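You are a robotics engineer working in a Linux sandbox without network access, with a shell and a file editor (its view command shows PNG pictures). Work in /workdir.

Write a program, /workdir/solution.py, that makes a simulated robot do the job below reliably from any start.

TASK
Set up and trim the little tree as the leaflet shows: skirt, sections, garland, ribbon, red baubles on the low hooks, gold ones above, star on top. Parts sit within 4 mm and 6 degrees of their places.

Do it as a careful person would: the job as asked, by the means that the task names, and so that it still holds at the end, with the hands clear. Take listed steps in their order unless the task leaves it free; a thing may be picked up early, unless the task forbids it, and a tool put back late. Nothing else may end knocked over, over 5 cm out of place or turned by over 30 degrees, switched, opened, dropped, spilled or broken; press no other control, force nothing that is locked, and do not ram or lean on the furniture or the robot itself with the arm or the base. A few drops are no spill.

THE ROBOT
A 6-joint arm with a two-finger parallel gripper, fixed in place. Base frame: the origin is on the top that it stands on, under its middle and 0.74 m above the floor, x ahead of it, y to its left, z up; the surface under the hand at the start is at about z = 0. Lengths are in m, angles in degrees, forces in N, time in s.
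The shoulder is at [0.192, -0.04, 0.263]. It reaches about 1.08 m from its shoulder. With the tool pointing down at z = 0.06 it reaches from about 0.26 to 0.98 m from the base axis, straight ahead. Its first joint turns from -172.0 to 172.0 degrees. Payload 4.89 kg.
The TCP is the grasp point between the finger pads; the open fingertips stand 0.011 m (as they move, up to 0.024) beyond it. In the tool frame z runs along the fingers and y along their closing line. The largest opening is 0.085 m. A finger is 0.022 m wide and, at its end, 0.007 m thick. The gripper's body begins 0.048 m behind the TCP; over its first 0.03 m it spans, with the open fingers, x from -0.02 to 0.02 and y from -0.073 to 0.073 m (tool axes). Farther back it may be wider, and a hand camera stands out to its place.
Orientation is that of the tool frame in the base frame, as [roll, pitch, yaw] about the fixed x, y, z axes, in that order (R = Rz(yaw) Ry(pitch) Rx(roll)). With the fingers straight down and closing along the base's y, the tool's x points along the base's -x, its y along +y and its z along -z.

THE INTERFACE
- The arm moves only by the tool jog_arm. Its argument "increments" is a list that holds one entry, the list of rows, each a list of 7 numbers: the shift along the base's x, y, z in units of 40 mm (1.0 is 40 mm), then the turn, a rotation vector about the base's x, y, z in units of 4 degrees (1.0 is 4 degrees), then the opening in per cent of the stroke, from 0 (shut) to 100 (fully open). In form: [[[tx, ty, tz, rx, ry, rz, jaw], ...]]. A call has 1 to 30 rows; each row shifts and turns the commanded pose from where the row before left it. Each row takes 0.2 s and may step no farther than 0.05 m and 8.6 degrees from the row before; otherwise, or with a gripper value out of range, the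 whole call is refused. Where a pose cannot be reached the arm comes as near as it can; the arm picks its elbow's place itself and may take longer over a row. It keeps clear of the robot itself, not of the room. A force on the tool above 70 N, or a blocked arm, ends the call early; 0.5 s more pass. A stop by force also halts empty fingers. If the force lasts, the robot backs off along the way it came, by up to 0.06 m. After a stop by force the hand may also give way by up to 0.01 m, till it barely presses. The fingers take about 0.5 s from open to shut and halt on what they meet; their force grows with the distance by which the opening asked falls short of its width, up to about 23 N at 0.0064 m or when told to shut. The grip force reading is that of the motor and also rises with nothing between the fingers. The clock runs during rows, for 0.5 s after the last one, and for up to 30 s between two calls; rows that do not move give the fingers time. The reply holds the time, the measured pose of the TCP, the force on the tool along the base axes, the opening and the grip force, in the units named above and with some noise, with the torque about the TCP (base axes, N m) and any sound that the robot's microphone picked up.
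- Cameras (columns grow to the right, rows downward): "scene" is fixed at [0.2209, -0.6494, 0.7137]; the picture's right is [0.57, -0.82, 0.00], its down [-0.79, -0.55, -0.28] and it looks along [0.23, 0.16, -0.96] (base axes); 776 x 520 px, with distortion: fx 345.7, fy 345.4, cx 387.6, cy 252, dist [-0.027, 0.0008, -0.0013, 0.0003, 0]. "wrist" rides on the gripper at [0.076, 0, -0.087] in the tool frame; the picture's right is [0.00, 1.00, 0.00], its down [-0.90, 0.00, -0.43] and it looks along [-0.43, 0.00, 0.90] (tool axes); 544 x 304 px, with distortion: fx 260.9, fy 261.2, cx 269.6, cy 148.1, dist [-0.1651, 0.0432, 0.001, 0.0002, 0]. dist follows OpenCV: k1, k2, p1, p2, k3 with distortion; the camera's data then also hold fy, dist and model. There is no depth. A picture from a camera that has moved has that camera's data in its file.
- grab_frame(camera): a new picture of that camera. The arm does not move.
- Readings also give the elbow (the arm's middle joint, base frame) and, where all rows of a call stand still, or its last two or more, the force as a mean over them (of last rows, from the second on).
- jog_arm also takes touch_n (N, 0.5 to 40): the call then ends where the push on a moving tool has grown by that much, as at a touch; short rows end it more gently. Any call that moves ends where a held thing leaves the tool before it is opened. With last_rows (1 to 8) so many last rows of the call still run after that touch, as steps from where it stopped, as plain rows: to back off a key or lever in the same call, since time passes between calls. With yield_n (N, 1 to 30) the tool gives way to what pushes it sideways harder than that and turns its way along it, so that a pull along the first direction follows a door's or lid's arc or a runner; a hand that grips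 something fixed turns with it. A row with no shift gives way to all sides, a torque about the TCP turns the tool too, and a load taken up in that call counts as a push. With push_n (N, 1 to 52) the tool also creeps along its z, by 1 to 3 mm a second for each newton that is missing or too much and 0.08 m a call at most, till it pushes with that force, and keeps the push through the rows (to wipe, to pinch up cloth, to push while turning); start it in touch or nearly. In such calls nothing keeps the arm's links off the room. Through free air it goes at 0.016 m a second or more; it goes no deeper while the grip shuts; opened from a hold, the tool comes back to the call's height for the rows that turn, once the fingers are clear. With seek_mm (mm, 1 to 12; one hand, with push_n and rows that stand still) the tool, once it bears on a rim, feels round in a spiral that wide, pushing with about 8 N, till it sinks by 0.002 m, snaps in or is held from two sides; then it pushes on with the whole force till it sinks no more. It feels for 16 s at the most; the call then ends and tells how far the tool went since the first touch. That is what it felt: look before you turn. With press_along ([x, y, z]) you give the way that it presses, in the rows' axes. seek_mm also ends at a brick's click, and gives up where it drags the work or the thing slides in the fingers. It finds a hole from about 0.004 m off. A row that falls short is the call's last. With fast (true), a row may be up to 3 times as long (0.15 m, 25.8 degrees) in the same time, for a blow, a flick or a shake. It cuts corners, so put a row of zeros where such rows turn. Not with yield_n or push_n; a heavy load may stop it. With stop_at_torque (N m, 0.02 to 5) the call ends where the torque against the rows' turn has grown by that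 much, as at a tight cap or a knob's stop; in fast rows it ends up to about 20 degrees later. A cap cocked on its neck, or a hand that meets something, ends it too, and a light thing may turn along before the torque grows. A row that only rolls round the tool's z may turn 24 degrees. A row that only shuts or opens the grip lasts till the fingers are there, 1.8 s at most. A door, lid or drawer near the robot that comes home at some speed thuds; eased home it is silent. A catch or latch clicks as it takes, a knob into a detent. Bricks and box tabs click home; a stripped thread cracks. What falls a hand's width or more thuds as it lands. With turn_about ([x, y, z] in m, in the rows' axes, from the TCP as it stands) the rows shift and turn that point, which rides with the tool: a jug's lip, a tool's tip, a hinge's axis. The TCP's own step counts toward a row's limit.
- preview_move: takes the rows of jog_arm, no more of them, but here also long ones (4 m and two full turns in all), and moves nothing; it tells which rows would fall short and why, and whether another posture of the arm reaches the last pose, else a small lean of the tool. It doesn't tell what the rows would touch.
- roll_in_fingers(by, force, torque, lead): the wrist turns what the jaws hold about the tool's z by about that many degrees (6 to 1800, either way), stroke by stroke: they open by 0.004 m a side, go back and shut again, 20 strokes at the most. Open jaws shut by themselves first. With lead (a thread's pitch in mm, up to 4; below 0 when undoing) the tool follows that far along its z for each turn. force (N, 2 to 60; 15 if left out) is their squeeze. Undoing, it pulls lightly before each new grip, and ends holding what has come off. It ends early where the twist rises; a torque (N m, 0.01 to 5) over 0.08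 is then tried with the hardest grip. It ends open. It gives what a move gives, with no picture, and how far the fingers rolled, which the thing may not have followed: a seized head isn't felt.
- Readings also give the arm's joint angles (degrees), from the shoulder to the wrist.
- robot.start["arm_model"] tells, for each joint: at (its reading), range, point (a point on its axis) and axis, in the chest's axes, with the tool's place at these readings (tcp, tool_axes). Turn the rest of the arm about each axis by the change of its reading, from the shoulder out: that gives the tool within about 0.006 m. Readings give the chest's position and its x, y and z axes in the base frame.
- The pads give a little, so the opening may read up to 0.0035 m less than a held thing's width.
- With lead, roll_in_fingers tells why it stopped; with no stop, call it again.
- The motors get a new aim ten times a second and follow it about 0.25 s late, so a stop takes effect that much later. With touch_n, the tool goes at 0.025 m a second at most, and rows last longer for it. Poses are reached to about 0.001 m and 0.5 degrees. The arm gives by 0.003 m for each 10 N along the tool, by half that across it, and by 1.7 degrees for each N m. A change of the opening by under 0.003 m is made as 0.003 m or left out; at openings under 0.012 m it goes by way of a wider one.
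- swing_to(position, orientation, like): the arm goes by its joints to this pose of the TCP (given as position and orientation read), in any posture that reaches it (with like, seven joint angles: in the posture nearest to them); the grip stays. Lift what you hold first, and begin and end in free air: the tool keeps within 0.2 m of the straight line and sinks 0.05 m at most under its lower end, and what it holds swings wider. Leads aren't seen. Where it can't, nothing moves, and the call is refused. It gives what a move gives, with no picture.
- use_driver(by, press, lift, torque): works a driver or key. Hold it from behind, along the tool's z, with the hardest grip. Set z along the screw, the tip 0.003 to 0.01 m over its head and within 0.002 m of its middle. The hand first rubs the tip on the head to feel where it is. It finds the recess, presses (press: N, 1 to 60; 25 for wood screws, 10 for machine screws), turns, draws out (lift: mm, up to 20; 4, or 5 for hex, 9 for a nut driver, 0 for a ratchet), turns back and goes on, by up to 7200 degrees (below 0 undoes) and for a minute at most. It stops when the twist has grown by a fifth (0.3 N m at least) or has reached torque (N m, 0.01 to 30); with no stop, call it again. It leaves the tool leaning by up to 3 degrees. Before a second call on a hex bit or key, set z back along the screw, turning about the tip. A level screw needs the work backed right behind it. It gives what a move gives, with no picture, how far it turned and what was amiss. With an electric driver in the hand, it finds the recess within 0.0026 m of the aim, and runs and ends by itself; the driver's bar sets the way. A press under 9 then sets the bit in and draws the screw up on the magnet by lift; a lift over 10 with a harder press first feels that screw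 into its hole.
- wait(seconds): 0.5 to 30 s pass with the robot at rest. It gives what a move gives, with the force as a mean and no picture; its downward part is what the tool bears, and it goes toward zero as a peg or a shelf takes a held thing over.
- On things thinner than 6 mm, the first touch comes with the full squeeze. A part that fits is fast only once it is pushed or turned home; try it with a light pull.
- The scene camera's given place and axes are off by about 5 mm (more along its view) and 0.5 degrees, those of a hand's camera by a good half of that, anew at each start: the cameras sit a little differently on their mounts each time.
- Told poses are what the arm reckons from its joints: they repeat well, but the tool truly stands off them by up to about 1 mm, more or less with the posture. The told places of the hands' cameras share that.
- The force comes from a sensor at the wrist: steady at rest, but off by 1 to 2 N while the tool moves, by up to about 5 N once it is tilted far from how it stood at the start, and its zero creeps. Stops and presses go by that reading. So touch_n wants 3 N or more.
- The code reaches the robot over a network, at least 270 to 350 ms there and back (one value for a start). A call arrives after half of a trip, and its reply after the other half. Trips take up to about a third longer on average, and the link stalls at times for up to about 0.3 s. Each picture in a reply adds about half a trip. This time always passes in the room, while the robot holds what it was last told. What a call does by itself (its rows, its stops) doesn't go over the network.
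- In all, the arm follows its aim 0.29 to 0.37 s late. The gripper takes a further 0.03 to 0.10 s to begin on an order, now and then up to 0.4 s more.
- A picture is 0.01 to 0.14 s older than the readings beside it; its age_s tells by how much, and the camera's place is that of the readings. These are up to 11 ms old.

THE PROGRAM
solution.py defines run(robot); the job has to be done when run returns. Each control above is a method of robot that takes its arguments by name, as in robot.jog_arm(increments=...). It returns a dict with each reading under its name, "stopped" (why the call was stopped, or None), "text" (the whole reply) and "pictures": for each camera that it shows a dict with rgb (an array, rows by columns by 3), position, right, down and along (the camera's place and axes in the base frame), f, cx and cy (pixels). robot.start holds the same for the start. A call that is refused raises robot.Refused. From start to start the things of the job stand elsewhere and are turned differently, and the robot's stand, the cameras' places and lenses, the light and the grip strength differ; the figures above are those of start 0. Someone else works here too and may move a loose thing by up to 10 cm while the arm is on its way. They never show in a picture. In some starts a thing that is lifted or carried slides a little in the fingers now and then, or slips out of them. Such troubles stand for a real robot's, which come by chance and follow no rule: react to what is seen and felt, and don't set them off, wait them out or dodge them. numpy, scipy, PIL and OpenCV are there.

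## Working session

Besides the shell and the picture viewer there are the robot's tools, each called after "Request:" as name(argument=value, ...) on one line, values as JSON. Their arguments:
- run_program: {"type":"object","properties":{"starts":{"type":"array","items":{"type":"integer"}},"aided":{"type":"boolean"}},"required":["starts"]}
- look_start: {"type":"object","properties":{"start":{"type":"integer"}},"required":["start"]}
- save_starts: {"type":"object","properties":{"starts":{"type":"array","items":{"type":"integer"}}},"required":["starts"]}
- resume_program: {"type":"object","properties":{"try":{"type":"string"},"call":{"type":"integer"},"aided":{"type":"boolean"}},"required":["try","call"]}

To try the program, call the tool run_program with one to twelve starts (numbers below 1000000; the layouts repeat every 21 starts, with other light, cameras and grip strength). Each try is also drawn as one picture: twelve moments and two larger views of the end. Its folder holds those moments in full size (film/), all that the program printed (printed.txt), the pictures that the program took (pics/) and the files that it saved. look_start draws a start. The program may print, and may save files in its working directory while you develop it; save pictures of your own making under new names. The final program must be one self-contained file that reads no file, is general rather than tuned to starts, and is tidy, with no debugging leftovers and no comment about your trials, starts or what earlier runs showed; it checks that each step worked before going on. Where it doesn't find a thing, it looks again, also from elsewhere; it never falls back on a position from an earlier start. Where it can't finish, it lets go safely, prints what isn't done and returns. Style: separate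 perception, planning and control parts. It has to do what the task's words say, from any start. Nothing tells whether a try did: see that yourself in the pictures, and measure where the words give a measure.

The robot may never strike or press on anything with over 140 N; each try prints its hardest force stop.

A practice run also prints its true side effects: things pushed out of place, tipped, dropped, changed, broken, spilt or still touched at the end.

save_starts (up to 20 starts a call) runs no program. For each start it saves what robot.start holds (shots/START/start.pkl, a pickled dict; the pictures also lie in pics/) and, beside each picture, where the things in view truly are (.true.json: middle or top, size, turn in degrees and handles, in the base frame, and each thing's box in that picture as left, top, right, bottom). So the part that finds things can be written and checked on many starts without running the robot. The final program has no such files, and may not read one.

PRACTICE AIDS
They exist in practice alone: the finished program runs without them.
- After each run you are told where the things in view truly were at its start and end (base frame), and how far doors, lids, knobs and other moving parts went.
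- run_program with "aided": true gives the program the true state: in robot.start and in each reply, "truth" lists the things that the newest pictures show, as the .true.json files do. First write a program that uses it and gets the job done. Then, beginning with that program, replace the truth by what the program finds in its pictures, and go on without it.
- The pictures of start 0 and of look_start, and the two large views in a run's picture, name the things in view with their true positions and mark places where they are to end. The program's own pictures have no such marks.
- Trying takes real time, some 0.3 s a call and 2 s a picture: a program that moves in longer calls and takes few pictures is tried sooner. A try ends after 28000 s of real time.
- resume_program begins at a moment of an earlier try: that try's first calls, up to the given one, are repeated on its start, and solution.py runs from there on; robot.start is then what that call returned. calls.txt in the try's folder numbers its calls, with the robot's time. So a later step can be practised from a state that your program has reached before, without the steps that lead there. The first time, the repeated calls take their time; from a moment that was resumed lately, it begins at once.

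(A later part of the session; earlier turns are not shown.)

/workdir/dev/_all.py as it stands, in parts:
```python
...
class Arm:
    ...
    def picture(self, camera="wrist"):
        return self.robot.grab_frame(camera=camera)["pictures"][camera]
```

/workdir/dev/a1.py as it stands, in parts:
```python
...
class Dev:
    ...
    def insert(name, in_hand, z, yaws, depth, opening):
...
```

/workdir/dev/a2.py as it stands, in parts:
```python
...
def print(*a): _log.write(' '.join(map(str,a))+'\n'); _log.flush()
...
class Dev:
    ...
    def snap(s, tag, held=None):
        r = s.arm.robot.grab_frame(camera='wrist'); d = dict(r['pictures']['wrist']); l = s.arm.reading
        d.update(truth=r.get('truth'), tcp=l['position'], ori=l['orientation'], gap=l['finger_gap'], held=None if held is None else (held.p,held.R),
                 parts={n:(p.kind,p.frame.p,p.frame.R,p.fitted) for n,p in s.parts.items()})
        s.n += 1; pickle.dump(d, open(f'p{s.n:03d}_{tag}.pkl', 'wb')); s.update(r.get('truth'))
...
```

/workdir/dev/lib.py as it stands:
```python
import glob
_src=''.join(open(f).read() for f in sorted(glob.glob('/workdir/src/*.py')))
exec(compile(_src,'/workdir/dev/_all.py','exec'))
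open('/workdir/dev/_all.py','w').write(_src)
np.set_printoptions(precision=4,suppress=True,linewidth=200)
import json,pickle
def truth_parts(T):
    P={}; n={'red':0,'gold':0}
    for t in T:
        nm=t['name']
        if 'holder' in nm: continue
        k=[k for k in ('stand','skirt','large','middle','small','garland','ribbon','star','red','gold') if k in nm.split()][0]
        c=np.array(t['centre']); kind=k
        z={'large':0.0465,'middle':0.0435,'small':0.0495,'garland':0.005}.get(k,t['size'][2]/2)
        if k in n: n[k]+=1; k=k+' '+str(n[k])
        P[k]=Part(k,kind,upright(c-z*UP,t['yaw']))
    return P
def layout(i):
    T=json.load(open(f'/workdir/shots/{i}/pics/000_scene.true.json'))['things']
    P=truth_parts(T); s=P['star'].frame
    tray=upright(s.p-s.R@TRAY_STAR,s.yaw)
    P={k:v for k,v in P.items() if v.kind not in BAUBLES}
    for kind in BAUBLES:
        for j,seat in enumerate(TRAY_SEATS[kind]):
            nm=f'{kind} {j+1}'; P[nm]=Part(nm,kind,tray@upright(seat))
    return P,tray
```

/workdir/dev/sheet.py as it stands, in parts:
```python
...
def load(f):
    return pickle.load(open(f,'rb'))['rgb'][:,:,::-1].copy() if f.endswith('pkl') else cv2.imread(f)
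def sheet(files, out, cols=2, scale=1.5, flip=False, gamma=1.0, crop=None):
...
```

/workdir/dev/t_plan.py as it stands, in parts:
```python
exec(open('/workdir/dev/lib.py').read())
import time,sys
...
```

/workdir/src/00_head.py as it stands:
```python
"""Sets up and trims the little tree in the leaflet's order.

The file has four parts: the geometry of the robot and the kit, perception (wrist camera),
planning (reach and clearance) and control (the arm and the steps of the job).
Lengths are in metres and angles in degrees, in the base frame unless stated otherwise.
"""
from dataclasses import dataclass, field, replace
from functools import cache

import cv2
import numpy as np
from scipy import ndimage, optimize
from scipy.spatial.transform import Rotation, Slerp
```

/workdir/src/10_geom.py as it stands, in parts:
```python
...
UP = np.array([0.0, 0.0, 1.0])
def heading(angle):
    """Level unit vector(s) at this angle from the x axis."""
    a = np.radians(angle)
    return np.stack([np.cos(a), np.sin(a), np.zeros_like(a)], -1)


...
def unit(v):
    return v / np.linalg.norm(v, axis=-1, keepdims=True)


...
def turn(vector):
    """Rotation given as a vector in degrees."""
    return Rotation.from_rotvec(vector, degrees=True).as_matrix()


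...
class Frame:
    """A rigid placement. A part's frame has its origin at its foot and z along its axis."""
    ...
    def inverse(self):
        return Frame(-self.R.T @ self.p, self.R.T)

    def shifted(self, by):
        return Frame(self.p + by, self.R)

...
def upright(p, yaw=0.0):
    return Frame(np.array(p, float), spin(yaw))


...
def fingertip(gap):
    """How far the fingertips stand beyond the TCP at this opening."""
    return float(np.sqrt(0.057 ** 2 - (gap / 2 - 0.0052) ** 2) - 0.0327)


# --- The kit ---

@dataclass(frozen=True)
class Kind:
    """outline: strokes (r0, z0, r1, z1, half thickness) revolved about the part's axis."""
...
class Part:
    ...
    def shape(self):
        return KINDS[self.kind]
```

View /workdir/view/a.png

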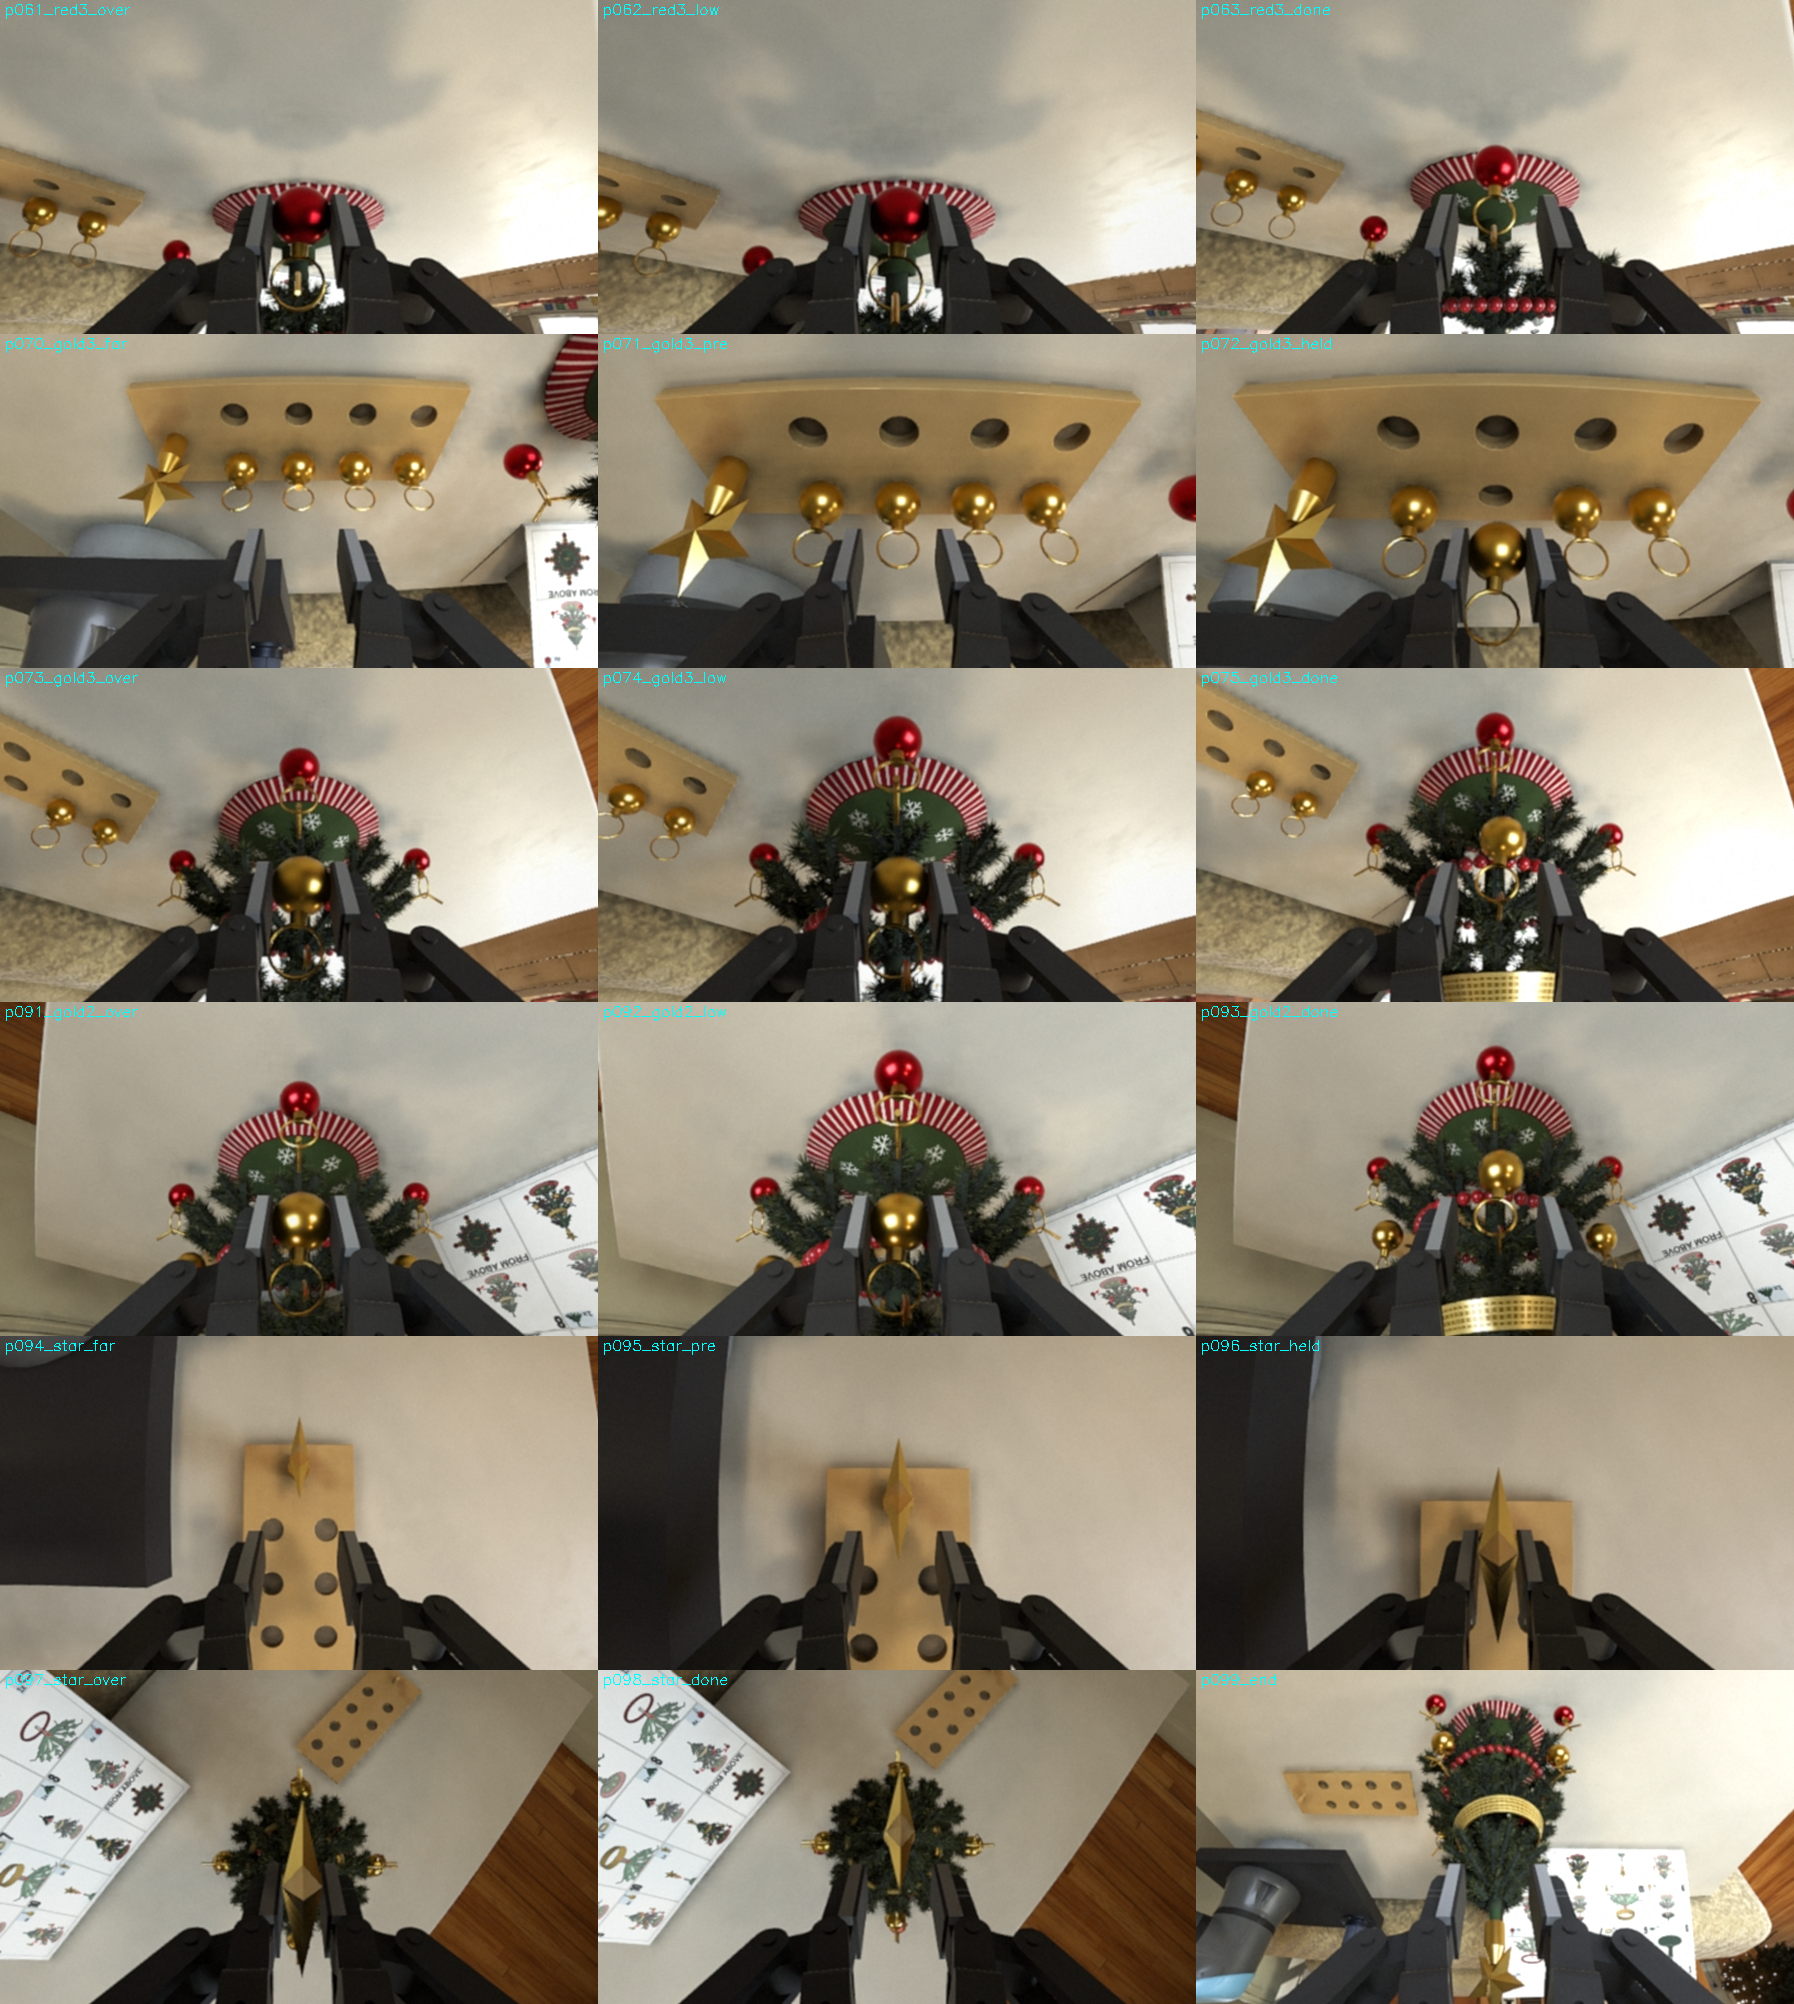

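```bash
cd /workdir && cat > src/20_view.py <<'EOF'


# ======================================================================================
# Perception
# ======================================================================================

DARK, RED, GOLD = range(3)        # the colour cues of a picture


@dataclass
class Camera:
    """What is known of the wrist camera beyond its data: how it sits on its mount, and its colour cast."""
    mount: Frame = Frame(np.zeros(3))
    white: np.ndarray = None


@dataclass(frozen=True)
class Outline:
    """Points of a thing, in its own frame, at which pictures show an edge or a wire."""
    points: np.ndarray
    tangents: np.ndarray
    inward: np.ndarray     # towards the coloured side; zero where that is on the tangent's left
    radius: np.ndarray     # of the rounded body about the point
    cue: np.ndarray
    wire: np.ndarray       # true where the body is seen as one thin line

    def __add__(self, other):
        return Outline(*map(np.concatenate, zip(vars(self).values(), vars(other).values())))

    def __getitem__(self, which):
        return Outline(*(column[which] for column in vars(self).values()))

    def moved(self, frame):
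        return replace(self, points=frame(self.points), tangents=self.tangents @ frame.R.T, inward=self.inward @ frame.R.T)


def edge(points, tangents, cue, radius=0.0, inward=np.zeros(3), wire=False):
    points, tangents, inward = np.broadcast_arrays(np.asarray(points, float), tangents, inward)
    return Outline(points, unit(tangents), inward, *(np.full(len(points), v) for v in (radius, cue, wire)))


def line(a, b, count, cue, **options):
    return edge(np.linspace(a, b, count), np.subtract(b, a), cue, **options)


def circle(r, z, count, cue, inward=(0.0, 0.0), **options):
    """A level circle; inward is given as radius and height."""
    around = np.linspace(0, 360, count, endpoint=False)
    return edge(r * heading(around) + z * UP, heading(around + 90), cue,
                inward=inward[0] * heading(around) + inward[1] * UP, **options)


def both_sides(outline):
    return outline + replace(outline, tangents=-outline.tangents)


def ball(centre, radius, count, cue):
    k = np.arange(count)
    z = 1 - (2 * k + 1) / count
    return edge([centre], np.sqrt(1 - z * z)[:, None] * heading(137.5 * k) + z[:, None] * UP, cue, radius)


def around(outline, count):
    """An outline repeated evenly about the vertical."""
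    return reduce(Outline.__add__, [outline.moved(upright(np.zeros(3), 360 * k / count)) for k in range(count)])


class View:
    """One picture of the wrist camera."""
    CONTRAST = 0.1         # of a cue across an edge that counts as seen

    def __init__(self, picture, hand, gap, camera):
        self.data, self.hand, self.camera = picture, hand, camera
        self.told = Frame(np.array(picture["position"], float),
                          np.column_stack([picture[axis] for axis in ("right", "down", "along")]))
        self.rgb = cv2.GaussianBlur(picture["rgb"].astype(np.float32), (0, 0), 0.6)
        if camera.white is None:
            camera.white = self.table_colour()
        r, g, b = np.moveaxis(self.rgb / camera.white.astype(np.float32), 2, 0)
        self.cues = np.stack([-0.5 * np.log(r + 60), (r - g) / (r + g + 30), (np.minimum(r, g) - b) / (g + b + 30)])
        self.cues[:, self.finger_mask(gap)] = np.nan

    @property
    def eye(self):
        return self.told @ self.camera.mount

    def table_colour(self):
        """The hue of the pale, unclipped pixels, most of which show the table."""
        pixels = self.rgb.reshape(-1, 3)
        pale = pixels[(pixels.min(1) > 0.6 * pixels.max(1)) & (pixels.max(1) < 248) & (pixels.min(1) > 90)]
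        return np.median(pale / pale.mean(1, keepdims=True), 0) if len(pale) > 500 else np.ones(3)

    def finger_mask(self, gap):
        mask = np.zeros(self.rgb.shape[:2], np.uint8)
        for corners in finger_blocks(gap):
            points = (self.eye.inverse() @ self.hand)(corners)
            cv2.fillConvexPoly(mask, cv2.convexHull(np.round(self.pixels(points)).astype(np.int32)), 1)
        return cv2.dilate(mask, np.ones((3, 3), np.uint8)) > 0

    def pixels(self, points):
        """Where points, given in the camera's frame, appear."""
        data = self.data
        k1, k2, p1, p2, k3 = data.get("dist", np.zeros(5))
        depth = np.maximum(points[..., 2], 1e-3)
        x, y = points[..., 0] / depth, points[..., 1] / depth
        r2 = np.minimum(x * x + y * y, 3.0)
        scale = 1 + r2 * (k1 + r2 * (k2 + r2 * k3))
        u = x * scale + 2 * p1 * x * y + p2 * (r2 + 2 * x * x)
        v = y * scale + 2 * p2 * x * y + p1 * (r2 + 2 * y * y)
        return np.stack([data["f"] * u + data["cx"], data.get("fy", data["f"]) * v + data["cy"]], -1)

    def sample(self, cue, pixels):
        """Cue values at these pixels; NaN outside the picture and on the fingers."""
        where = [np.broadcast_to(cue, pixels.shape[:-1]), pixels[..., 1], pixels[..., 0]]
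        return ndimage.map_coordinates(self.cues, where, order=1, cval=np.nan)

    def contour(self, outline, p, R):
        """For placements in the camera's frame: the contour's points, their pixels, and the outward pixels per metre."""
        back = np.swapaxes(R, -1, -2)
        points = outline.points @ back + p[..., None, :]
        out = np.cross(outline.tangents @ back, points)
        out /= np.linalg.norm(out, axis=-1, keepdims=True) + 1e-12
        out *= np.where(np.sum(out * (outline.inward @ back), -1) > 0, -1, 1)[..., None]
        points = points + out * np.where(outline.wire, 0, outline.radius)[:, None]
        pixels = self.pixels(points)
        return points, pixels, (self.pixels(points + 1e-4 * out) - pixels) / 1e-4 + 1e-9

    def contrast(self, outline, pixels, outward, span, shifts=np.zeros(1)):
        """How well the picture shows each point, compared across span pixels, at these shifts outwards."""
        normals = unit(outward)[..., None, :]
        centres = pixels[..., None, :] + shifts[:, None] * normals
        wide = (np.linalg.norm(outward, axis=-1) * outline.radius * outline.wire + span)[..., None, None] * normals
        inner, outer = (self.sample(outline.cue[:, None], centres + side * wide) for side in (-1, 1))
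        if not outline.wire.any():
            return inner - outer
        ridge = self.sample(outline.cue[:, None], centres) - np.maximum(inner, outer)
        return np.where(outline.wire[:, None], ridge, inner - outer)

    def scores(self, outline, p, R, slack):
        """For many placements that may be off by slack: the summed likeness of the points in view, and their number."""
        eye = self.eye
        _, pixels, outward = self.contour(outline, (p - eye.p) @ eye.R, eye.R.T @ R)
        contrast = self.contrast(outline, pixels, outward, 1.5 + slack * np.linalg.norm(outward, axis=-1))[..., 0]
        return np.nansum(np.clip(contrast / (2 * self.CONTRAST), -0.5, 1), -1), np.isfinite(contrast).sum(-1)

    def edges(self, outline, frame, reach):
        """Seeks each point's edge across the contour of a thing placed in the camera's frame, within reach pixels."""
        points, pixels, outward = self.contour(outline, frame.p, frame.R)
        shifts = np.arange(-1.5 * reach - 1, 1.5 * reach + 1.1, 0.5)
        contrast = self.contrast(outline, pixels, outward, 1.5, shifts)
        in_view = np.isfinite(contrast[:, np.abs(shifts) <= 1.5]).all(1)
        before, peak, after = contrast[:, :-2], contrast[:, 1:-1], contrast[:, 2:]
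        merit = np.where((peak > before) & (peak >= after), peak, 0) * np.exp(-0.5 * (shifts[1:-1] / reach) ** 2)
        best = np.arange(len(points)), merit.argmax(1)
        found = in_view & (merit[best] > 0)
        before, peak, after = before[best][found], peak[best][found], after[best][found]
        shift = shifts[1:-1][best[1]][found] + 0.25 * (after - before) / (2 * peak - before - after)
        normals = unit(outward[found])
        return Edges(frame.inverse()(points[found]), pixels[found] + shift[:, None] * normals, normals,
                     np.clip(2 * peak / self.CONTRAST - 1, 0, 1), int(in_view.sum()))


@dataclass(frozen=True)
class Edges:
    points: np.ndarray     # in the thing's frame
    pixels: np.ndarray     # where their edges were found
    normals: np.ndarray
    weights: np.ndarray
    sought: int


def adjust(sightings, placements, doubt, reach):
    """Fits outlines to pictures.

    sightings are pairs of view and outline; placements(x) gives the frame of each in its camera.
    doubt tells how far each unknown may be from zero. Returns the unknowns, their remaining doubt,
    and for each sighting how many points were found in their places and how many were in view.
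    """
    x, doubt = np.zeros(len(doubt)), np.asarray(doubt, float)

    def misses(x):
        return np.concatenate([np.sum((view.pixels(frame(e.points)) - e.pixels) * e.normals, 1)
                               for (view, _), frame, e in zip(sightings, placements(x * doubt), edges)])

    for reach in np.append(np.geomspace(max(reach, 1.5), 1.5, 4), 1.5):
        edges = [view.edges(outline, frame, reach) for (view, outline), frame in zip(sightings, placements(x * doubt))]
        miss, strength = misses(x), np.concatenate([e.weights for e in edges])
        slope = np.column_stack([(misses(x + 0.01 * axis) - miss) / 0.01 for axis in np.eye(len(x))])
        step = np.zeros(len(x))
        for scale in np.geomspace(reach, reach / 3, 5):
            weight = 2 * strength / (1 + ((miss + slope @ step) / scale) ** 2) ** 2
            normal = slope.T @ (weight[:, None] * slope) + np.eye(len(x))
            step = -np.linalg.solve(normal, slope.T @ (weight * miss) + x)
        x = x + step
    hits = np.split(strength * (np.abs(miss + slope @ step) < 1.2), np.cumsum([len(e.weights) for e in edges])[:-1])
    counts = np.array([(hit.sum(), e.sought) for hit, e in zip(hits, edges)])
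    return x * doubt, np.sqrt(np.diag(np.linalg.inv(normal))) * doubt, counts


def nudge(x):
    """A small displacement: three shifts and three turns."""
    return Frame(np.array(x[:3], float), turn(x[3:]))
EOF
python3 - <<'EOF'
import re
s=open('/workdir/src/00_head.py').read().replace("from functools import cache","from functools import cache, reduce")
open('/workdir/src/00_head.py','w').write(s)
s=open('/workdir/src/10_geom.py').read()
s=s.replace('''

# --- The kit ---
''','''

def finger_blocks(gap):
    """The corners, in the tool frame, of blocks that cover what the wrist camera sees of the fingers."""
    g, tip = gap / 2, fingertip(gap)
    pad = [(x, g + y, tip - z) for x in (-0.011, 0.011) for y, z in ((0, 0), (0.007, 0), (0, 0.038), (0.014, 0.038), (0.013, 0.012))]
    knuckle = [(x, g + y, tip - z) for x in (-0.019, 0.019) for y, z in ((0.001, 0.038), (0.013, 0.036), (0.001, 0.052), (0.013, 0.052))]
    knuckle += [(x, y, -0.062) for x in (-0.019, 0.019) for y in (0.007, 0.02)]
    lever = [(x, y, z) for x in (-0.014, 0.014) for y, z in ((g + 0.007, tip - 0.037), (g + 0.029, tip - 0.041), (0.07, -0.066 - 0.25 * g), (g + 0.007, -0.07))]
    return [np.array(block) * [1, side, 1] for block in (pad, knuckle, lever) for side in (-1, 1)]


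# --- The kit ---
''')
open('/workdir/src/10_geom.py','w').write(s)
EOF
cat > dev/pl.py <<'EOF'
exec(open('/workdir/dev/lib.py').read())
import sys,time
sys.path.insert(0,'/workdir/dev')
import sheet as _sh
RUNS=['011_start1','013_start0','013_start4','013_start13','013_start14']
def files(run,pat): return sorted(glob.glob(f'/workdir/runs/{run}/p*{pat}*.pkl'))
def mkview(f,cam):
    d=pickle.load(open(f,'rb'))
    hand=Frame(np.array(d['tcp']),Rotation.from_euler('xyz',d['ori'],degrees=True).as_matrix())
    v=View(d,hand,d['gap'],cam); v.name=f.split('/')[-1][:-4]; v.gap=d['gap']
    v.parts={n:Part(n,k,Frame(p,R),ft) for n,(k,p,R,ft) in d.get('parts',{}).items()}
    v.held=None if d.get('held') is None else Frame(*d['held'])
    v.truth=d.get('truth') or []
    return v
def draw(v,items,scale=2,mask=False,gamma=0.8):
    im=(255*(v.data['rgb'][:,:,::-1]/255.)**gamma).astype(np.uint8)
    if mask: im[np.isnan(v.cues[0])]=im[np.isnan(v.cues[0])]//2+np.array([100,0,100],np.uint8)
    im=cv2.resize(im,None,fx=scale,fy=scale,interpolation=cv2.INTER_CUBIC)
    for o,f in items:
        g=v.eye.inverse()@f; _,px,_=v.contour(o,g.p,g.R)
        for u in px:
            if np.all(np.abs(u)<2000): cv2.circle(im,tuple(int(round(c*16)) for c in (u+0.5)*scale-0.5),14,(255,255,0),-1,cv2.LINE_AA,4)
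    cv2.putText(im,v.name,(4,14),0,0.5,(255,0,255),1)
    return im
def show(ims,cols=3,out='/workdir/view/a.png'): _sh.sheet(ims,out,cols,1.0)
EOF
cat > dev/t.py <<'EOF'
exec(open('/workdir/dev/pl.py').read())
ims=[]
cam=Camera()
for pat in ('001','012','032','038','072','075'):
    v=mkview(files(RUNS[0],pat)[0],cam); ims.append(draw(v,[],1.1,True,0.6))
print(cam.white)
for r,pat in ((0,'002'),(2,'002'),(0,'071')):
    v=mkview(files(RUNS[r],pat)[0],Camera()); print(v.camera.white)
    c=np.nan_to_num(v.cues)
    for k,(a,b) in enumerate(((-2.9,-2.0),(-0.2,0.8),(-0.1,0.8))):
        ims.append(cv2.resize(cv2.cvtColor(np.clip((c[k]-a)/(b-a)*255,0,255).astype(np.uint8),cv2.COLOR_GRAY2BGR),None,fx=1.1,fy=1.1))
show(ims)
EOF
python3 dev/t.py
```

```text
[1.0664 1.0201 0.9137]
[1.0748 1.0213 0.9053]
[1.1457 1.0193 0.8331]
[1.0848 1.0236 0.8911]
```

View /workdir/view/a.png

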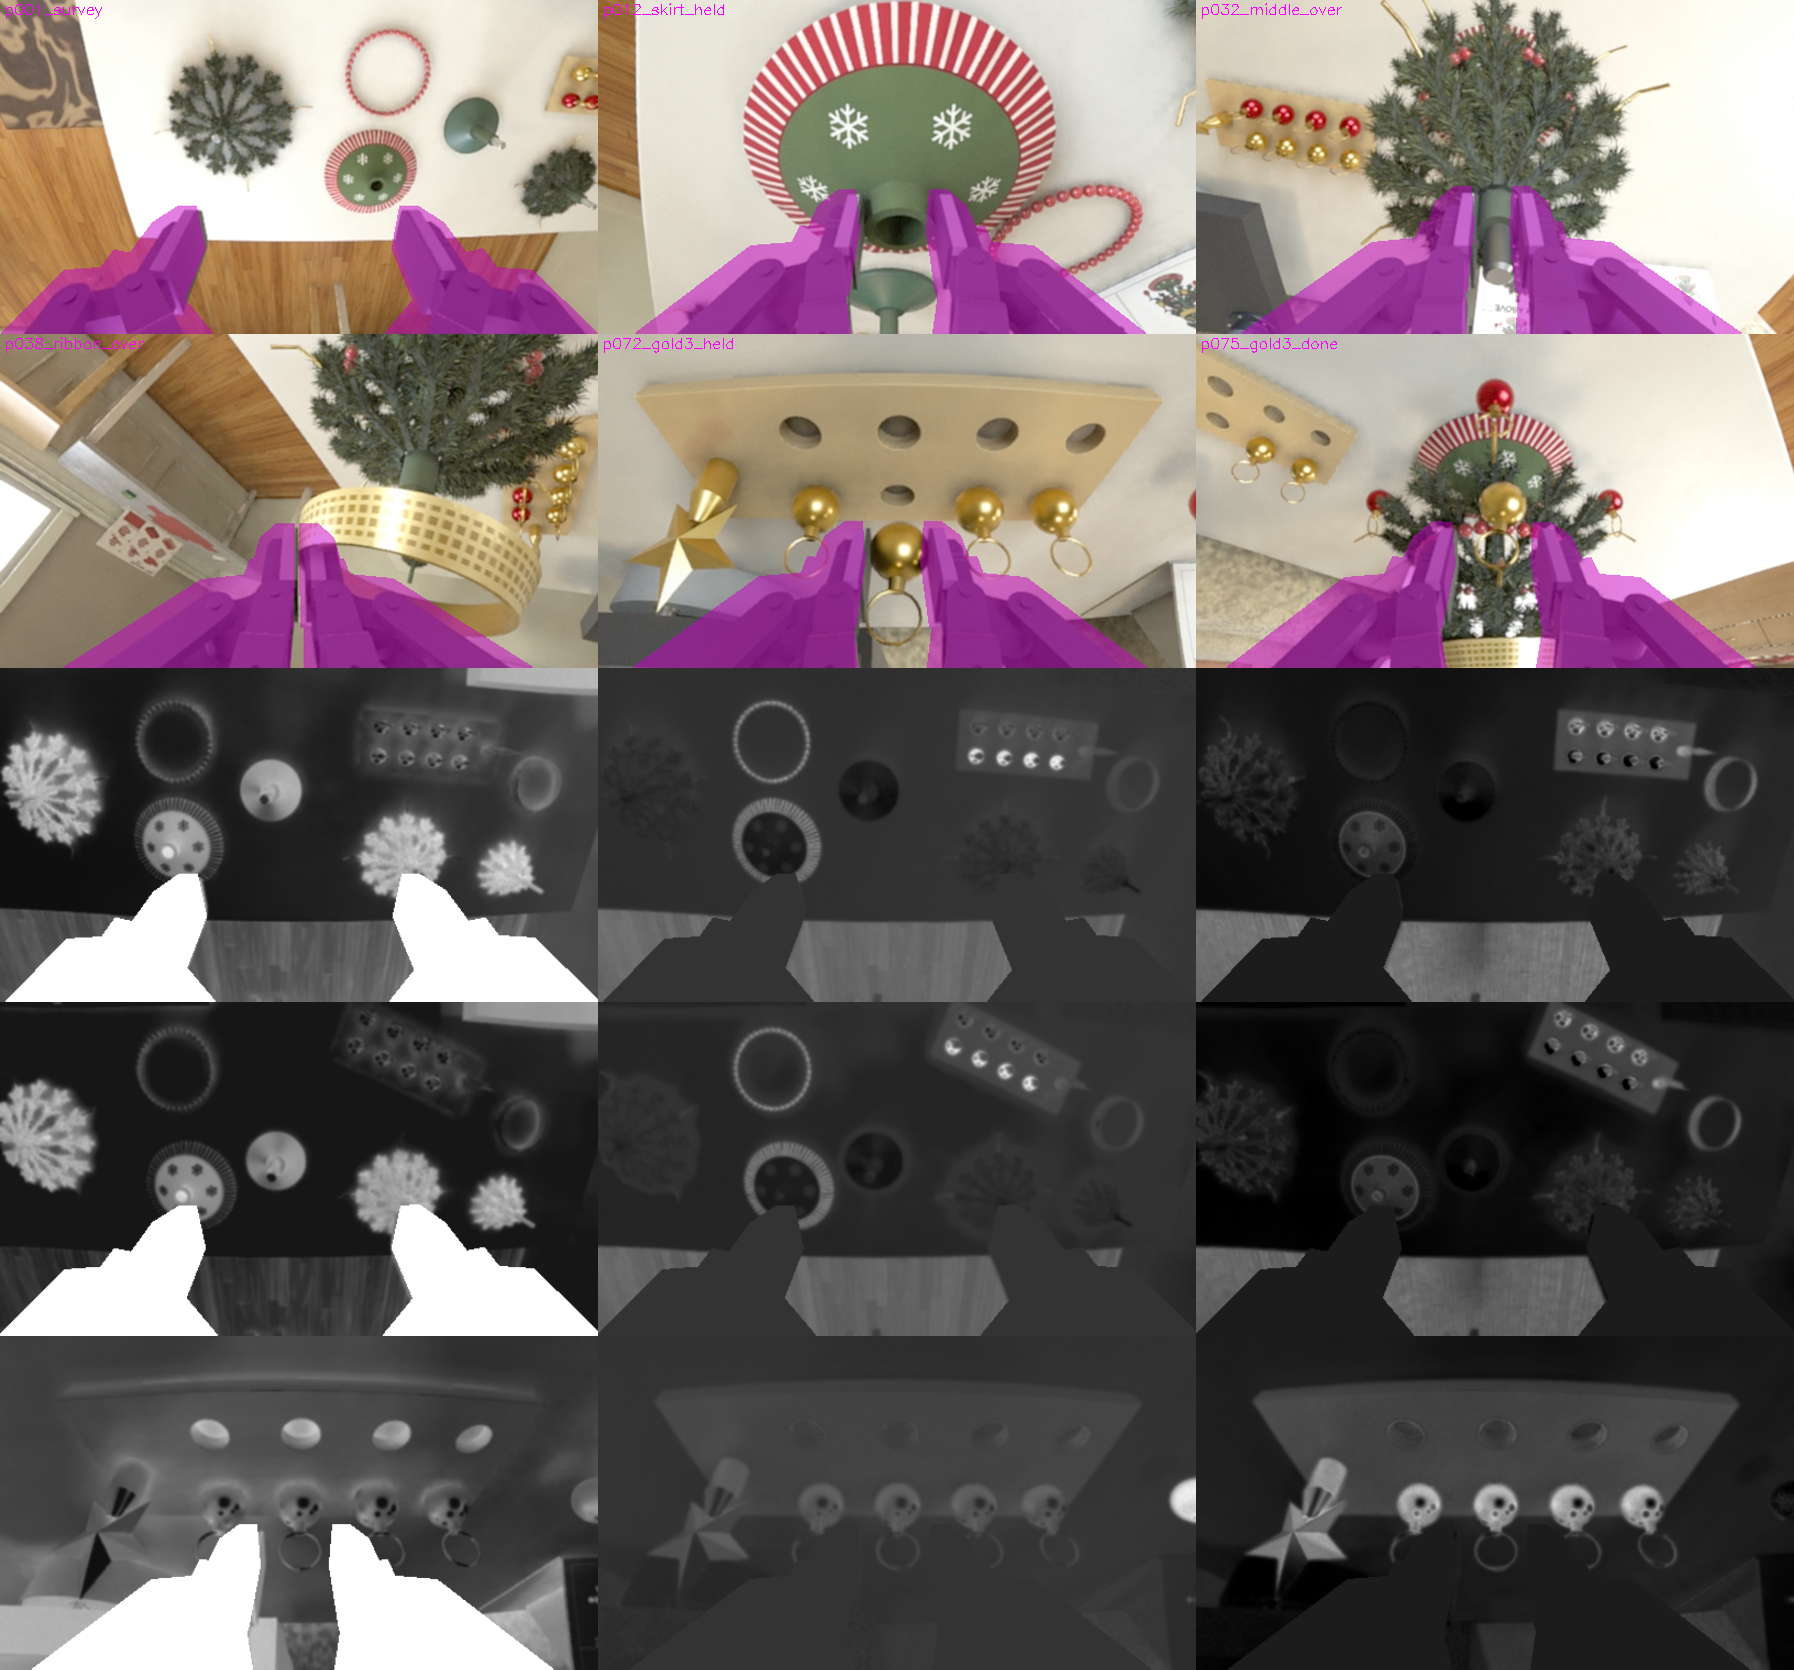

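```bash
cd /workdir && cat > dev/t.py <<'EOF'
exec(open('/workdir/dev/pl.py').read())
def O(kind,g=np.zeros(6)):
    if kind=='stand': return circle(0.050,0.002,60,DARK,(-1,0),radius=0.002)
    if kind=='skirt': return circle(0.0655,0.008,60,DARK,(-1,0))+circle(0.085,0.001,60,RED,(-1,0))
    if kind=='garland': return both_sides(circle(0.065,0.005,50,RED,radius=0.0043))
for run in RUNS:
    cam=Camera(); V=[mkview(f,cam) for f in files(run,'00[1-3]')+files(run,'calib')]
    P=V[-1].parts
    for kinds,views in ((['stand'],V[3:]),(['stand'],V),(['stand','skirt','garland'],V),(['skirt'],V),(['garland'],V)):
        S=[(v,k) for v in views for k in kinds]
        def pl(x):
            m=nudge(x[:6])
            return [(v.told@m).inverse()@P[k].frame.shifted(np.append(x[6+2*kinds.index(k):][:2],0)) for v,k in S]
        t=time.time()
        x,sd,c=adjust([(v,O(k)) for v,k in S],pl,[0.003]*3+[0.5]*3+[0.005]*2*len(kinds),6)
        print(run,len(views),kinds[0],len(kinds),np.round(x[:3]*1000,1),np.round(x[3:6],2),np.round(x[6:]*1000,1),'sd',np.round(sd[:3]*1000,1),np.round(sd[3:6],2),'%.2f'%(c[:,0].sum()/c[:,1].sum()),'%.1fs'%(time.time()-t))
EOF
python3 dev/t.py
```

```text
011_start1 4 stand 1 [-1.7 -0.2 -2.2] [ 0.15 -0.13  0.04] [-1.  0.] sd [1.4 1.4 0.3] [0.31 0.33 0.47] 0.94 0.0s
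011_start1 7 stand 1 [-1.4 -2.9 -2.3] [-0.46 -0.2  -0.09] [-1.  0.] sd [0.2 0.3 0.2] [0.05 0.03 0.04] 0.96 0.0s
011_start1 7 stand 3 [-1.7 -2.  -3.9] [-0.4  -0.13 -0.07] [-1.  -0.  -0.9 -0.7 -2.1 -0.9] sd [0.1 0.2 0.1] [0.03 0.02 0.02] 0.77 0.1s
011_start1 7 skirt 1 [-1.2 -1.3 -4.6] [-0.33 -0.23 -0.02] [-0.8 -1.3] sd [0.3 0.3 0.2] [0.05 0.04 0.05] 0.70 0.0s
011_start1 7 garland 1 [-1.6 -0.  -5. ] [-0.19 -0.21 -0.06] [-2.4 -1.7] sd [0.4 0.5 0.3] [0.08 0.04 0.05] 0.76 0.0s
013_start0 4 stand 1 [-1.8 -0.4  6.2] [ 0.3  -0.19  0.01] [-1. -0.] sd [1.4 1.4 0.3] [0.32 0.33 0.47] 0.92 0.0s
013_start0 7 stand 1 [-1.9 -1.2  6.2] [ 0.11 -0.14 -0.31] [-1. -0.] sd [0.2 0.3 0.2] [0.05 0.03 0.04] 0.93 0.0s
013_start0 7 stand 3 [-2.  -0.5  4.9] [ 0.17 -0.1  -0.3 ] [-1.   0.1 -1.2 -0.4 -1.6 -0. ] sd [0.1 0.2 0.1] [0.03 0.02 0.02] 0.76 0.1s
013_start0 7 skirt 1 [-1.9  0.2  4.5] [ 0.22 -0.1  -0.37] [-1.1 -0.8] sd [0.3 0.3 0.2] [0.05 0.04 0.05] 0.69 0.0s
013_start0 7 garland 1 [-4.8 -0.1  1.9] [ 0.14  0.12 -0.23] [-2.1 -0.3] sd [0.7 0.5 0.5] [0.07 0.08 0.05] 0.82 0.0s
013_start4 4 stand 1 [ 0.  -1.  -2.2] [0.33 0.16 0.07] [ 0.1 -1. ] sd [1.4 1.4 0.2] [0.31 0.33 0.47] 0.94 0.0s
013_start4 7 stand 1 [ 0.8 -2.4 -2.2] [ 0.01 -0.03  0.13] [ 0.1 -1. ] sd [0.2 0.3 0.2] [0.05 0.03 0.04] 0.94 0.0s
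013_start4 7 stand 3 [ 0.5 -1.9 -3.4] [0.05 0.03 0.15] [ 0.2 -1.  -0.3 -1.4 -1.1 -1.2] sd [0.1 0.2 0.1] [0.03 0.02 0.03] 0.75 0.1s
013_start4 7 skirt 1 [ 0.8 -1.1 -4.2] [ 0.09 -0.    0.18] [-0.2 -2.2] sd [0.3 0.3 0.2] [0.05 0.04 0.05] 0.66 0.0s
013_start4 7 garland 1 [-0.1  1.2 -4.5] [0.42 0.09 0.14] [-1.4 -1.4] sd [0.6 0.5 0.4] [0.08 0.07 0.05] 0.81 0.0s
013_start13 4 stand 1 [-0.1  1.6 -1.5] [ 0.14  0.02 -0.03] [ 1.4 -1.5] sd [1.4 1.4 0.2] [0.31 0.33 0.47] 0.95 0.0s
013_start13 7 stand 1 [ 1.3 -0.2 -2. ] [-0.27 -0.32  0.06] [ 1.4 -1.5] sd [0.2 0.3 0.2] [0.05 0.03 0.04] 0.96 0.0s
013_start13 7 stand 3 [ 1.4  0.1 -3.2] [-0.29 -0.31  0.05] [ 1.4 -1.5  2.5 -1.7  0.8 -1.1] sd [0.1 0.2 0.1] [0.03 0.02 0.03] 0.77 0.1s
013_start13 7 skirt 1 [ 2.6 -0.9 -2.3] [-0.54 -0.33 -0.12] [ 3.6 -1. ] sd [0.4 0.3 0.3] [0.05 0.04 0.05] 0.72 0.0s
013_start13 7 garland 1 [ 1.8  1.6 -4.6] [-0.13 -0.38  0.12] [ 0.6 -1.7] sd [0.4 0.4 0.3] [0.07 0.05 0.06] 0.69 0.0s
013_start14 4 stand 1 [-1.3  0.1  5.4] [ 0.06 -0.2  -0.06] [0.7 0. ] sd [1.4 1.4 0.2] [0.32 0.33 0.47] 0.94 0.0s
013_start14 7 stand 1 [-1.2 -2.3  5.3] [-0.49 -0.18 -0.34] [0.6 0. ] sd [0.2 0.2 0.2] [0.05 0.03 0.04] 0.95 0.0s
013_start14 7 stand 3 [-1.1 -1.7  4.2] [-0.44 -0.2  -0.35] [ 0.6  0.1  1.2 -0.4  0.9 -0.1] sd [0.1 0.2 0.2] [0.03 0.02 0.02] 0.75 0.1s
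013_start14 7 skirt 1 [-1.  -0.2  3.8] [-0.36 -0.21 -0.36] [ 2.1 -0.8] sd [0.3 0.3 0.3] [0.06 0.04 0.05] 0.73 0.0s
013_start14 7 garland 1 [-1.1 -0.9  1.4] [-0.44 -0.25 -0.42] [ 0.9 -1.9] sd [0.3 0.4 0.3] [0.07 0.04 0.05] 0.75 0.0s
```

```bash
cd /workdir && cat > dev/t.py <<'EOF'
exec(open('/workdir/dev/pl.py').read())
G0={'stand':(0.052,0.002),'disc':(0.0655,0.008),'rim':(0.085,0.001),'garland':(0.065,0.005)}
OWN={'stand':'stand','disc':'skirt','rim':'skirt','garland':'garland'}
def O(k,r,z):
    if k=='stand': return circle(r-0.001,z,60,DARK,(-1,0),radius=0.001)
    if k=='disc': return circle(r,z,60,DARK,(-1,0))
    if k=='rim': return circle(r,z,60,RED,(-1,0))
    if k=='garland': return both_sides(circle(r,z,50,RED,radius=0.0043))
for run in RUNS:
    cam=Camera(); V=[mkview(f,cam) for f in files(run,'00[1-3]')+files(run,'calib')+files(run,'skirt_far')+files(run,'skirt_pre')]
    P=V[5].parts; K=list(G0); own=['stand','skirt','garland']
    # x: mount6, pos6, geom8, focal, bias4
    sc=np.array([0.003]*3+[0.5]*3+[0.003]*6+[0.002]*8+[0.01]+[0.5]*4)
    for free in ('geom','focal'):
      x=np.zeros(len(sc)); d=sc.copy()
      if free=='geom': d[20]=1e-6
      else: d[13]=1e-6
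      d[19]=1e-6
      def frame(x,v,k): return (v.told@nudge(x[:6])).inverse()@P[OWN[k]].frame.shifted(np.append(x[6+2*own.index(OWN[k]):][:2],0))
      for reach in (6,4,2,1.5,1.5):
        E=[]
        for v in V:
            for i,k in enumerate(K):
                g=np.array(G0[k])+x[12+2*i:14+2*i]
                e=v.edges(O(k,*g),frame(x,v,k),reach)
                if len(e.weights): E.append((v,i,k,e,g))
        def res(y):
            y=y*d; out=[]
            for v,i,k,e,g in E:
                dg=np.array(G0[k])+y[12+2*i:14+2*i]-g
                p=e.points+dg[0]*unit(e.points*[1,1,0])+dg[1]*UP
                q=frame(y,v,k)(p)*[1+y[20],1+y[20],1]
                out.append(np.sqrt(e.weights)*(np.sum((v.pixels(q)-e.pixels)*e.normals,1)+y[21+i]))
            return np.concatenate(out+[y/d*0.2])
        r=optimize.least_squares(res,x/d,loss='cauchy',f_scale=reach/4,max_nfev=10); x=r.x*d
      print(run,free,np.round(x[:3]*1000,1),np.round(x[3:6],2),np.round(x[6:12]*1000,1),'geom',np.round(1000*(np.array(list(G0.values())).ravel()+x[12:20]),1),'f %.4f'%x[20],'bias',np.round(x[21:],2),'mad %.2f'%np.median(np.abs(r.fun[r.fun!=0])))
EOF
python3 dev/t.py
```

```text
011_start1 geom [-1.2 -1.2 -4.4] [-0.36 -0.24 -0.05] [-1.   0.  -1.4 -0.6 -1.9 -1.2] geom [51.6  4.9 64.1 11.4 85.5  2.5 64.   5. ] f -0.0000 bias [ 0.37 -0.52 -0.69 -0.58] mad 0.24
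011_start1 focal [-1.2 -1.9 -3.6] [-0.4  -0.22 -0.05] [-0.9  0.  -1.5 -0.5 -1.7 -0.8] geom [52.1  2.  64.  10.3 85.4  1.4 64.   5. ] f 0.0001 bias [-0.06 -0.48 -0.64 -0.6 ] mad 0.29
013_start0 geom [-1.9  0.5  4. ] [ 0.2  -0.15 -0.27] [-1.  -0.  -1.5 -0.  -1.   0.2] geom [51.6  5.  63.8 11.6 85.2  2.9 63.9  5. ] f -0.0000 bias [ 0.34 -0.41 -0.52 -0.46] mad 0.22
013_start0 focal [-1.8 -0.   4. ] [ 0.19 -0.17 -0.28] [-0.7 -0.  -1.5 -0.1 -0.8  0.2] geom [52.   2.  63.8 10.7 85.3  1.9 63.8  5. ] f 0.0026 bias [ 0.17 -0.39 -0.53 -0.45] mad 0.27
013_start4 geom [ 0.9 -0.8 -4.1] [ 0.11 -0.04  0.16] [ 0.1 -1.  -0.6 -1.5 -0.4 -1.3] geom [51.9  5.  64.  11.5 85.5  2.6 64.   5. ] f -0.0000 bias [-0.04 -0.64 -0.59 -0.48] mad 0.20
013_start4 focal [ 1.  -1.3 -3.6] [ 0.08 -0.05  0.16] [ 0.4 -1.  -0.6 -1.6 -0.3 -1.2] geom [52.3  2.  64.  10.7 85.5  1.8 63.9  5. ] f 0.0004 bias [-0.21 -0.65 -0.58 -0.49] mad 0.25
013_start13 geom [ 1.4  1.1 -4.9] [-0.24 -0.33  0.08] [ 1.4 -1.5  1.3 -1.5  0.8 -1.5] geom [52.1  4.4 63.4 12.6 84.8  3.5 64.   5. ] f -0.0000 bias [ 0.18 -0.05 -0.23 -0.63] mad 0.25
013_start13 focal [ 1.1  0.4 -2.9] [-0.28 -0.26  0.09] [ 1.3 -1.5  1.2 -1.2  0.9 -1.1] geom [52.3  2.  63.3 11.6 84.6  2.6 64.   5. ] f -0.0034 bias [ 0.01  0.03 -0.07 -0.62] mad 0.31
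013_start14 geom [-1.3 -0.7  3. ] [-0.41 -0.2  -0.36] [ 0.7 -0.   1.1  0.1  1.3 -0.5] geom [51.9  4.8 63.9 11.4 85.3  2.6 63.9  5. ] f -0.0000 bias [ 0.11 -0.35 -0.39 -0.54] mad 0.25
013_start14 focal [-1.3 -1.8  3.9] [-0.48 -0.2  -0.38] [ 0.8 -0.   1.3 -0.   1.5  0.1] geom [52.   2.  64.1 10.  85.4  1.2 63.8  5. ] f 0.0008 bias [ 0.26 -0.4  -0.43 -0.55] mad 0.29
```

```bash
cd /workdir && cat > dev/t.py <<'EOF'
exec(open('/workdir/dev/pl.py').read())
sys.path.insert(0,'dev'); import rect
def O(kind):
    if kind=='stand': return circle(0.0517,0.005,60,DARK,(-1,0))
    if kind=='skirt': return circle(0.0642,0.0115,60,DARK,(-1,0))+circle(0.0858,0.003,60,RED,(-1,0))
    if kind=='garland': return both_sides(circle(0.064,0.005,50,RED,radius=0.005))
M={}
for run in RUNS:
    cam=Camera(); V=[mkview(f,cam) for f in files(run,'00[1-3]')+files(run,'calib')]
    P=V[-1].parts
    for kinds,views in ((['stand'],V),(['skirt'],V),(['garland'],V),(['stand','skirt','garland'],V)):
        S=[(v,k) for v in views for k in kinds]
        def pl(x):
            m=nudge(x[:6])
            return [(v.told@m).inverse()@P[k].frame.shifted(np.append(x[6+2*kinds.index(k):][:2],0)) for v,k in S]
        x,sd,c=adjust([(v,O(k)) for v,k in S],pl,[0.003]*3+[0.5]*3+[0.005]*2*len(kinds),6)
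        print(run,kinds[0],len(kinds),np.round(x[:3]*1000,1),np.round(x[3:6],2),np.round(x[6:]*1000,1),'%.2f'%(c[:,0].sum()/c[:,1].sum()))
    M[run]=x[:6]
pickle.dump(M,open('dev/mounts.pkl','wb'))
_sh.sheet([cv2.resize(pickle.load(open(files(RUNS[0],p)[0],'rb'))['rgb'][y:y+110,x:x+180,::-1],None,fx=3.3,fy=3.3,interpolation=cv2.INTER_CUBIC) for p,x,y in (('010',180,180),('001',350,55),('003',0,60))],'view/a.png',3,1.0,gamma=0.7)
EOF
python3 dev/t.py
```

```text
011_start1 stand 1 [-1.4 -1.3 -3.4] [-0.34 -0.2  -0.04] [-1.  0.] 0.95
011_start1 skirt 1 [-1.4 -0.4 -7.3] [-0.31 -0.23  0.03] [-0.4 -2.3] 0.84
011_start1 garland 1 [-0.9 -3.4 -4.8] [-0.7  -0.39  0.13] [-1.8 -3. ] 0.55
011_start1 stand 3 [-1.6 -0.6 -5.2] [-0.33 -0.16 -0.04] [-1.  -0.  -0.3 -1.1 -0.3 -0.3] 0.76
013_start0 stand 1 [-1.9  0.1  5.1] [ 0.19 -0.14 -0.28] [-1. -0.] 0.90
013_start0 skirt 1 [-2.2  0.7  1.4] [ 0.18 -0.09 -0.26] [-1.2 -1.9] 0.88
013_start0 garland 1 [-2.1 -1.5  0.4] [-0.03 -0.21 -0.3 ] [-3.4 -1. ] 0.61
013_start0 stand 3 [-2.   1.2  2.2] [ 0.27 -0.13 -0.23] [-1.4 -0.  -1.3 -1.6 -2.9  0.5] 0.80
013_start4 stand 1 [ 0.7 -1.4 -3.3] [ 0.02 -0.    0.17] [ 0.1 -1. ] 0.93
013_start4 skirt 1 [ 0.8 -0.8 -7.8] [ 0.01 -0.03  0.29] [-0.1 -3.8] 0.83
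013_start4 garland 1 [ 1.8  1.  -5. ] [ 0.49 -0.27  0.17] [-2.3 -3.5] 0.68
013_start4 stand 3 [ 1.   0.3 -5.8] [ 0.21 -0.07  0.18] [ 0.1 -1.2  0.2 -2.8  0.2 -1.8] 0.79
013_start13 stand 1 [ 0.9  1.5 -2.8] [-0.09 -0.24  0.15] [ 1.4 -1.5] 0.91
013_start13 skirt 1 [ 1.   0.7 -5.2] [-0.34 -0.22 -0.03] [ 3.1 -1.8] 0.93
013_start13 garland 1 [ 0.9  2.9 -4.6] [ 0.12 -0.25  0.02] [-0.4 -3.4] 0.50
013_start13 stand 3 [ 1.5  1.5 -3.9] [-0.14 -0.34  0.05] [ 1.3 -1.5  2.4 -1.5 -0.5 -2.9] 0.77
013_start14 stand 1 [-1.1 -0.7  4.2] [-0.36 -0.2  -0.32] [0.6 0.1] 0.92
013_start14 skirt 1 [-1.1 -0.4  1.3] [-0.41 -0.24 -0.32] [ 2.2 -1.4] 0.91
013_start14 garland 1 [-2.3  1.9  2.2] [ 0.03 -0.21 -0.38] [ 1.6 -1.7] 0.54
013_start14 stand 3 [-1.  -0.6  3.6] [-0.35 -0.22 -0.36] [ 0.6  0.   1.4 -0.2  1.9 -1.9] 0.78
```

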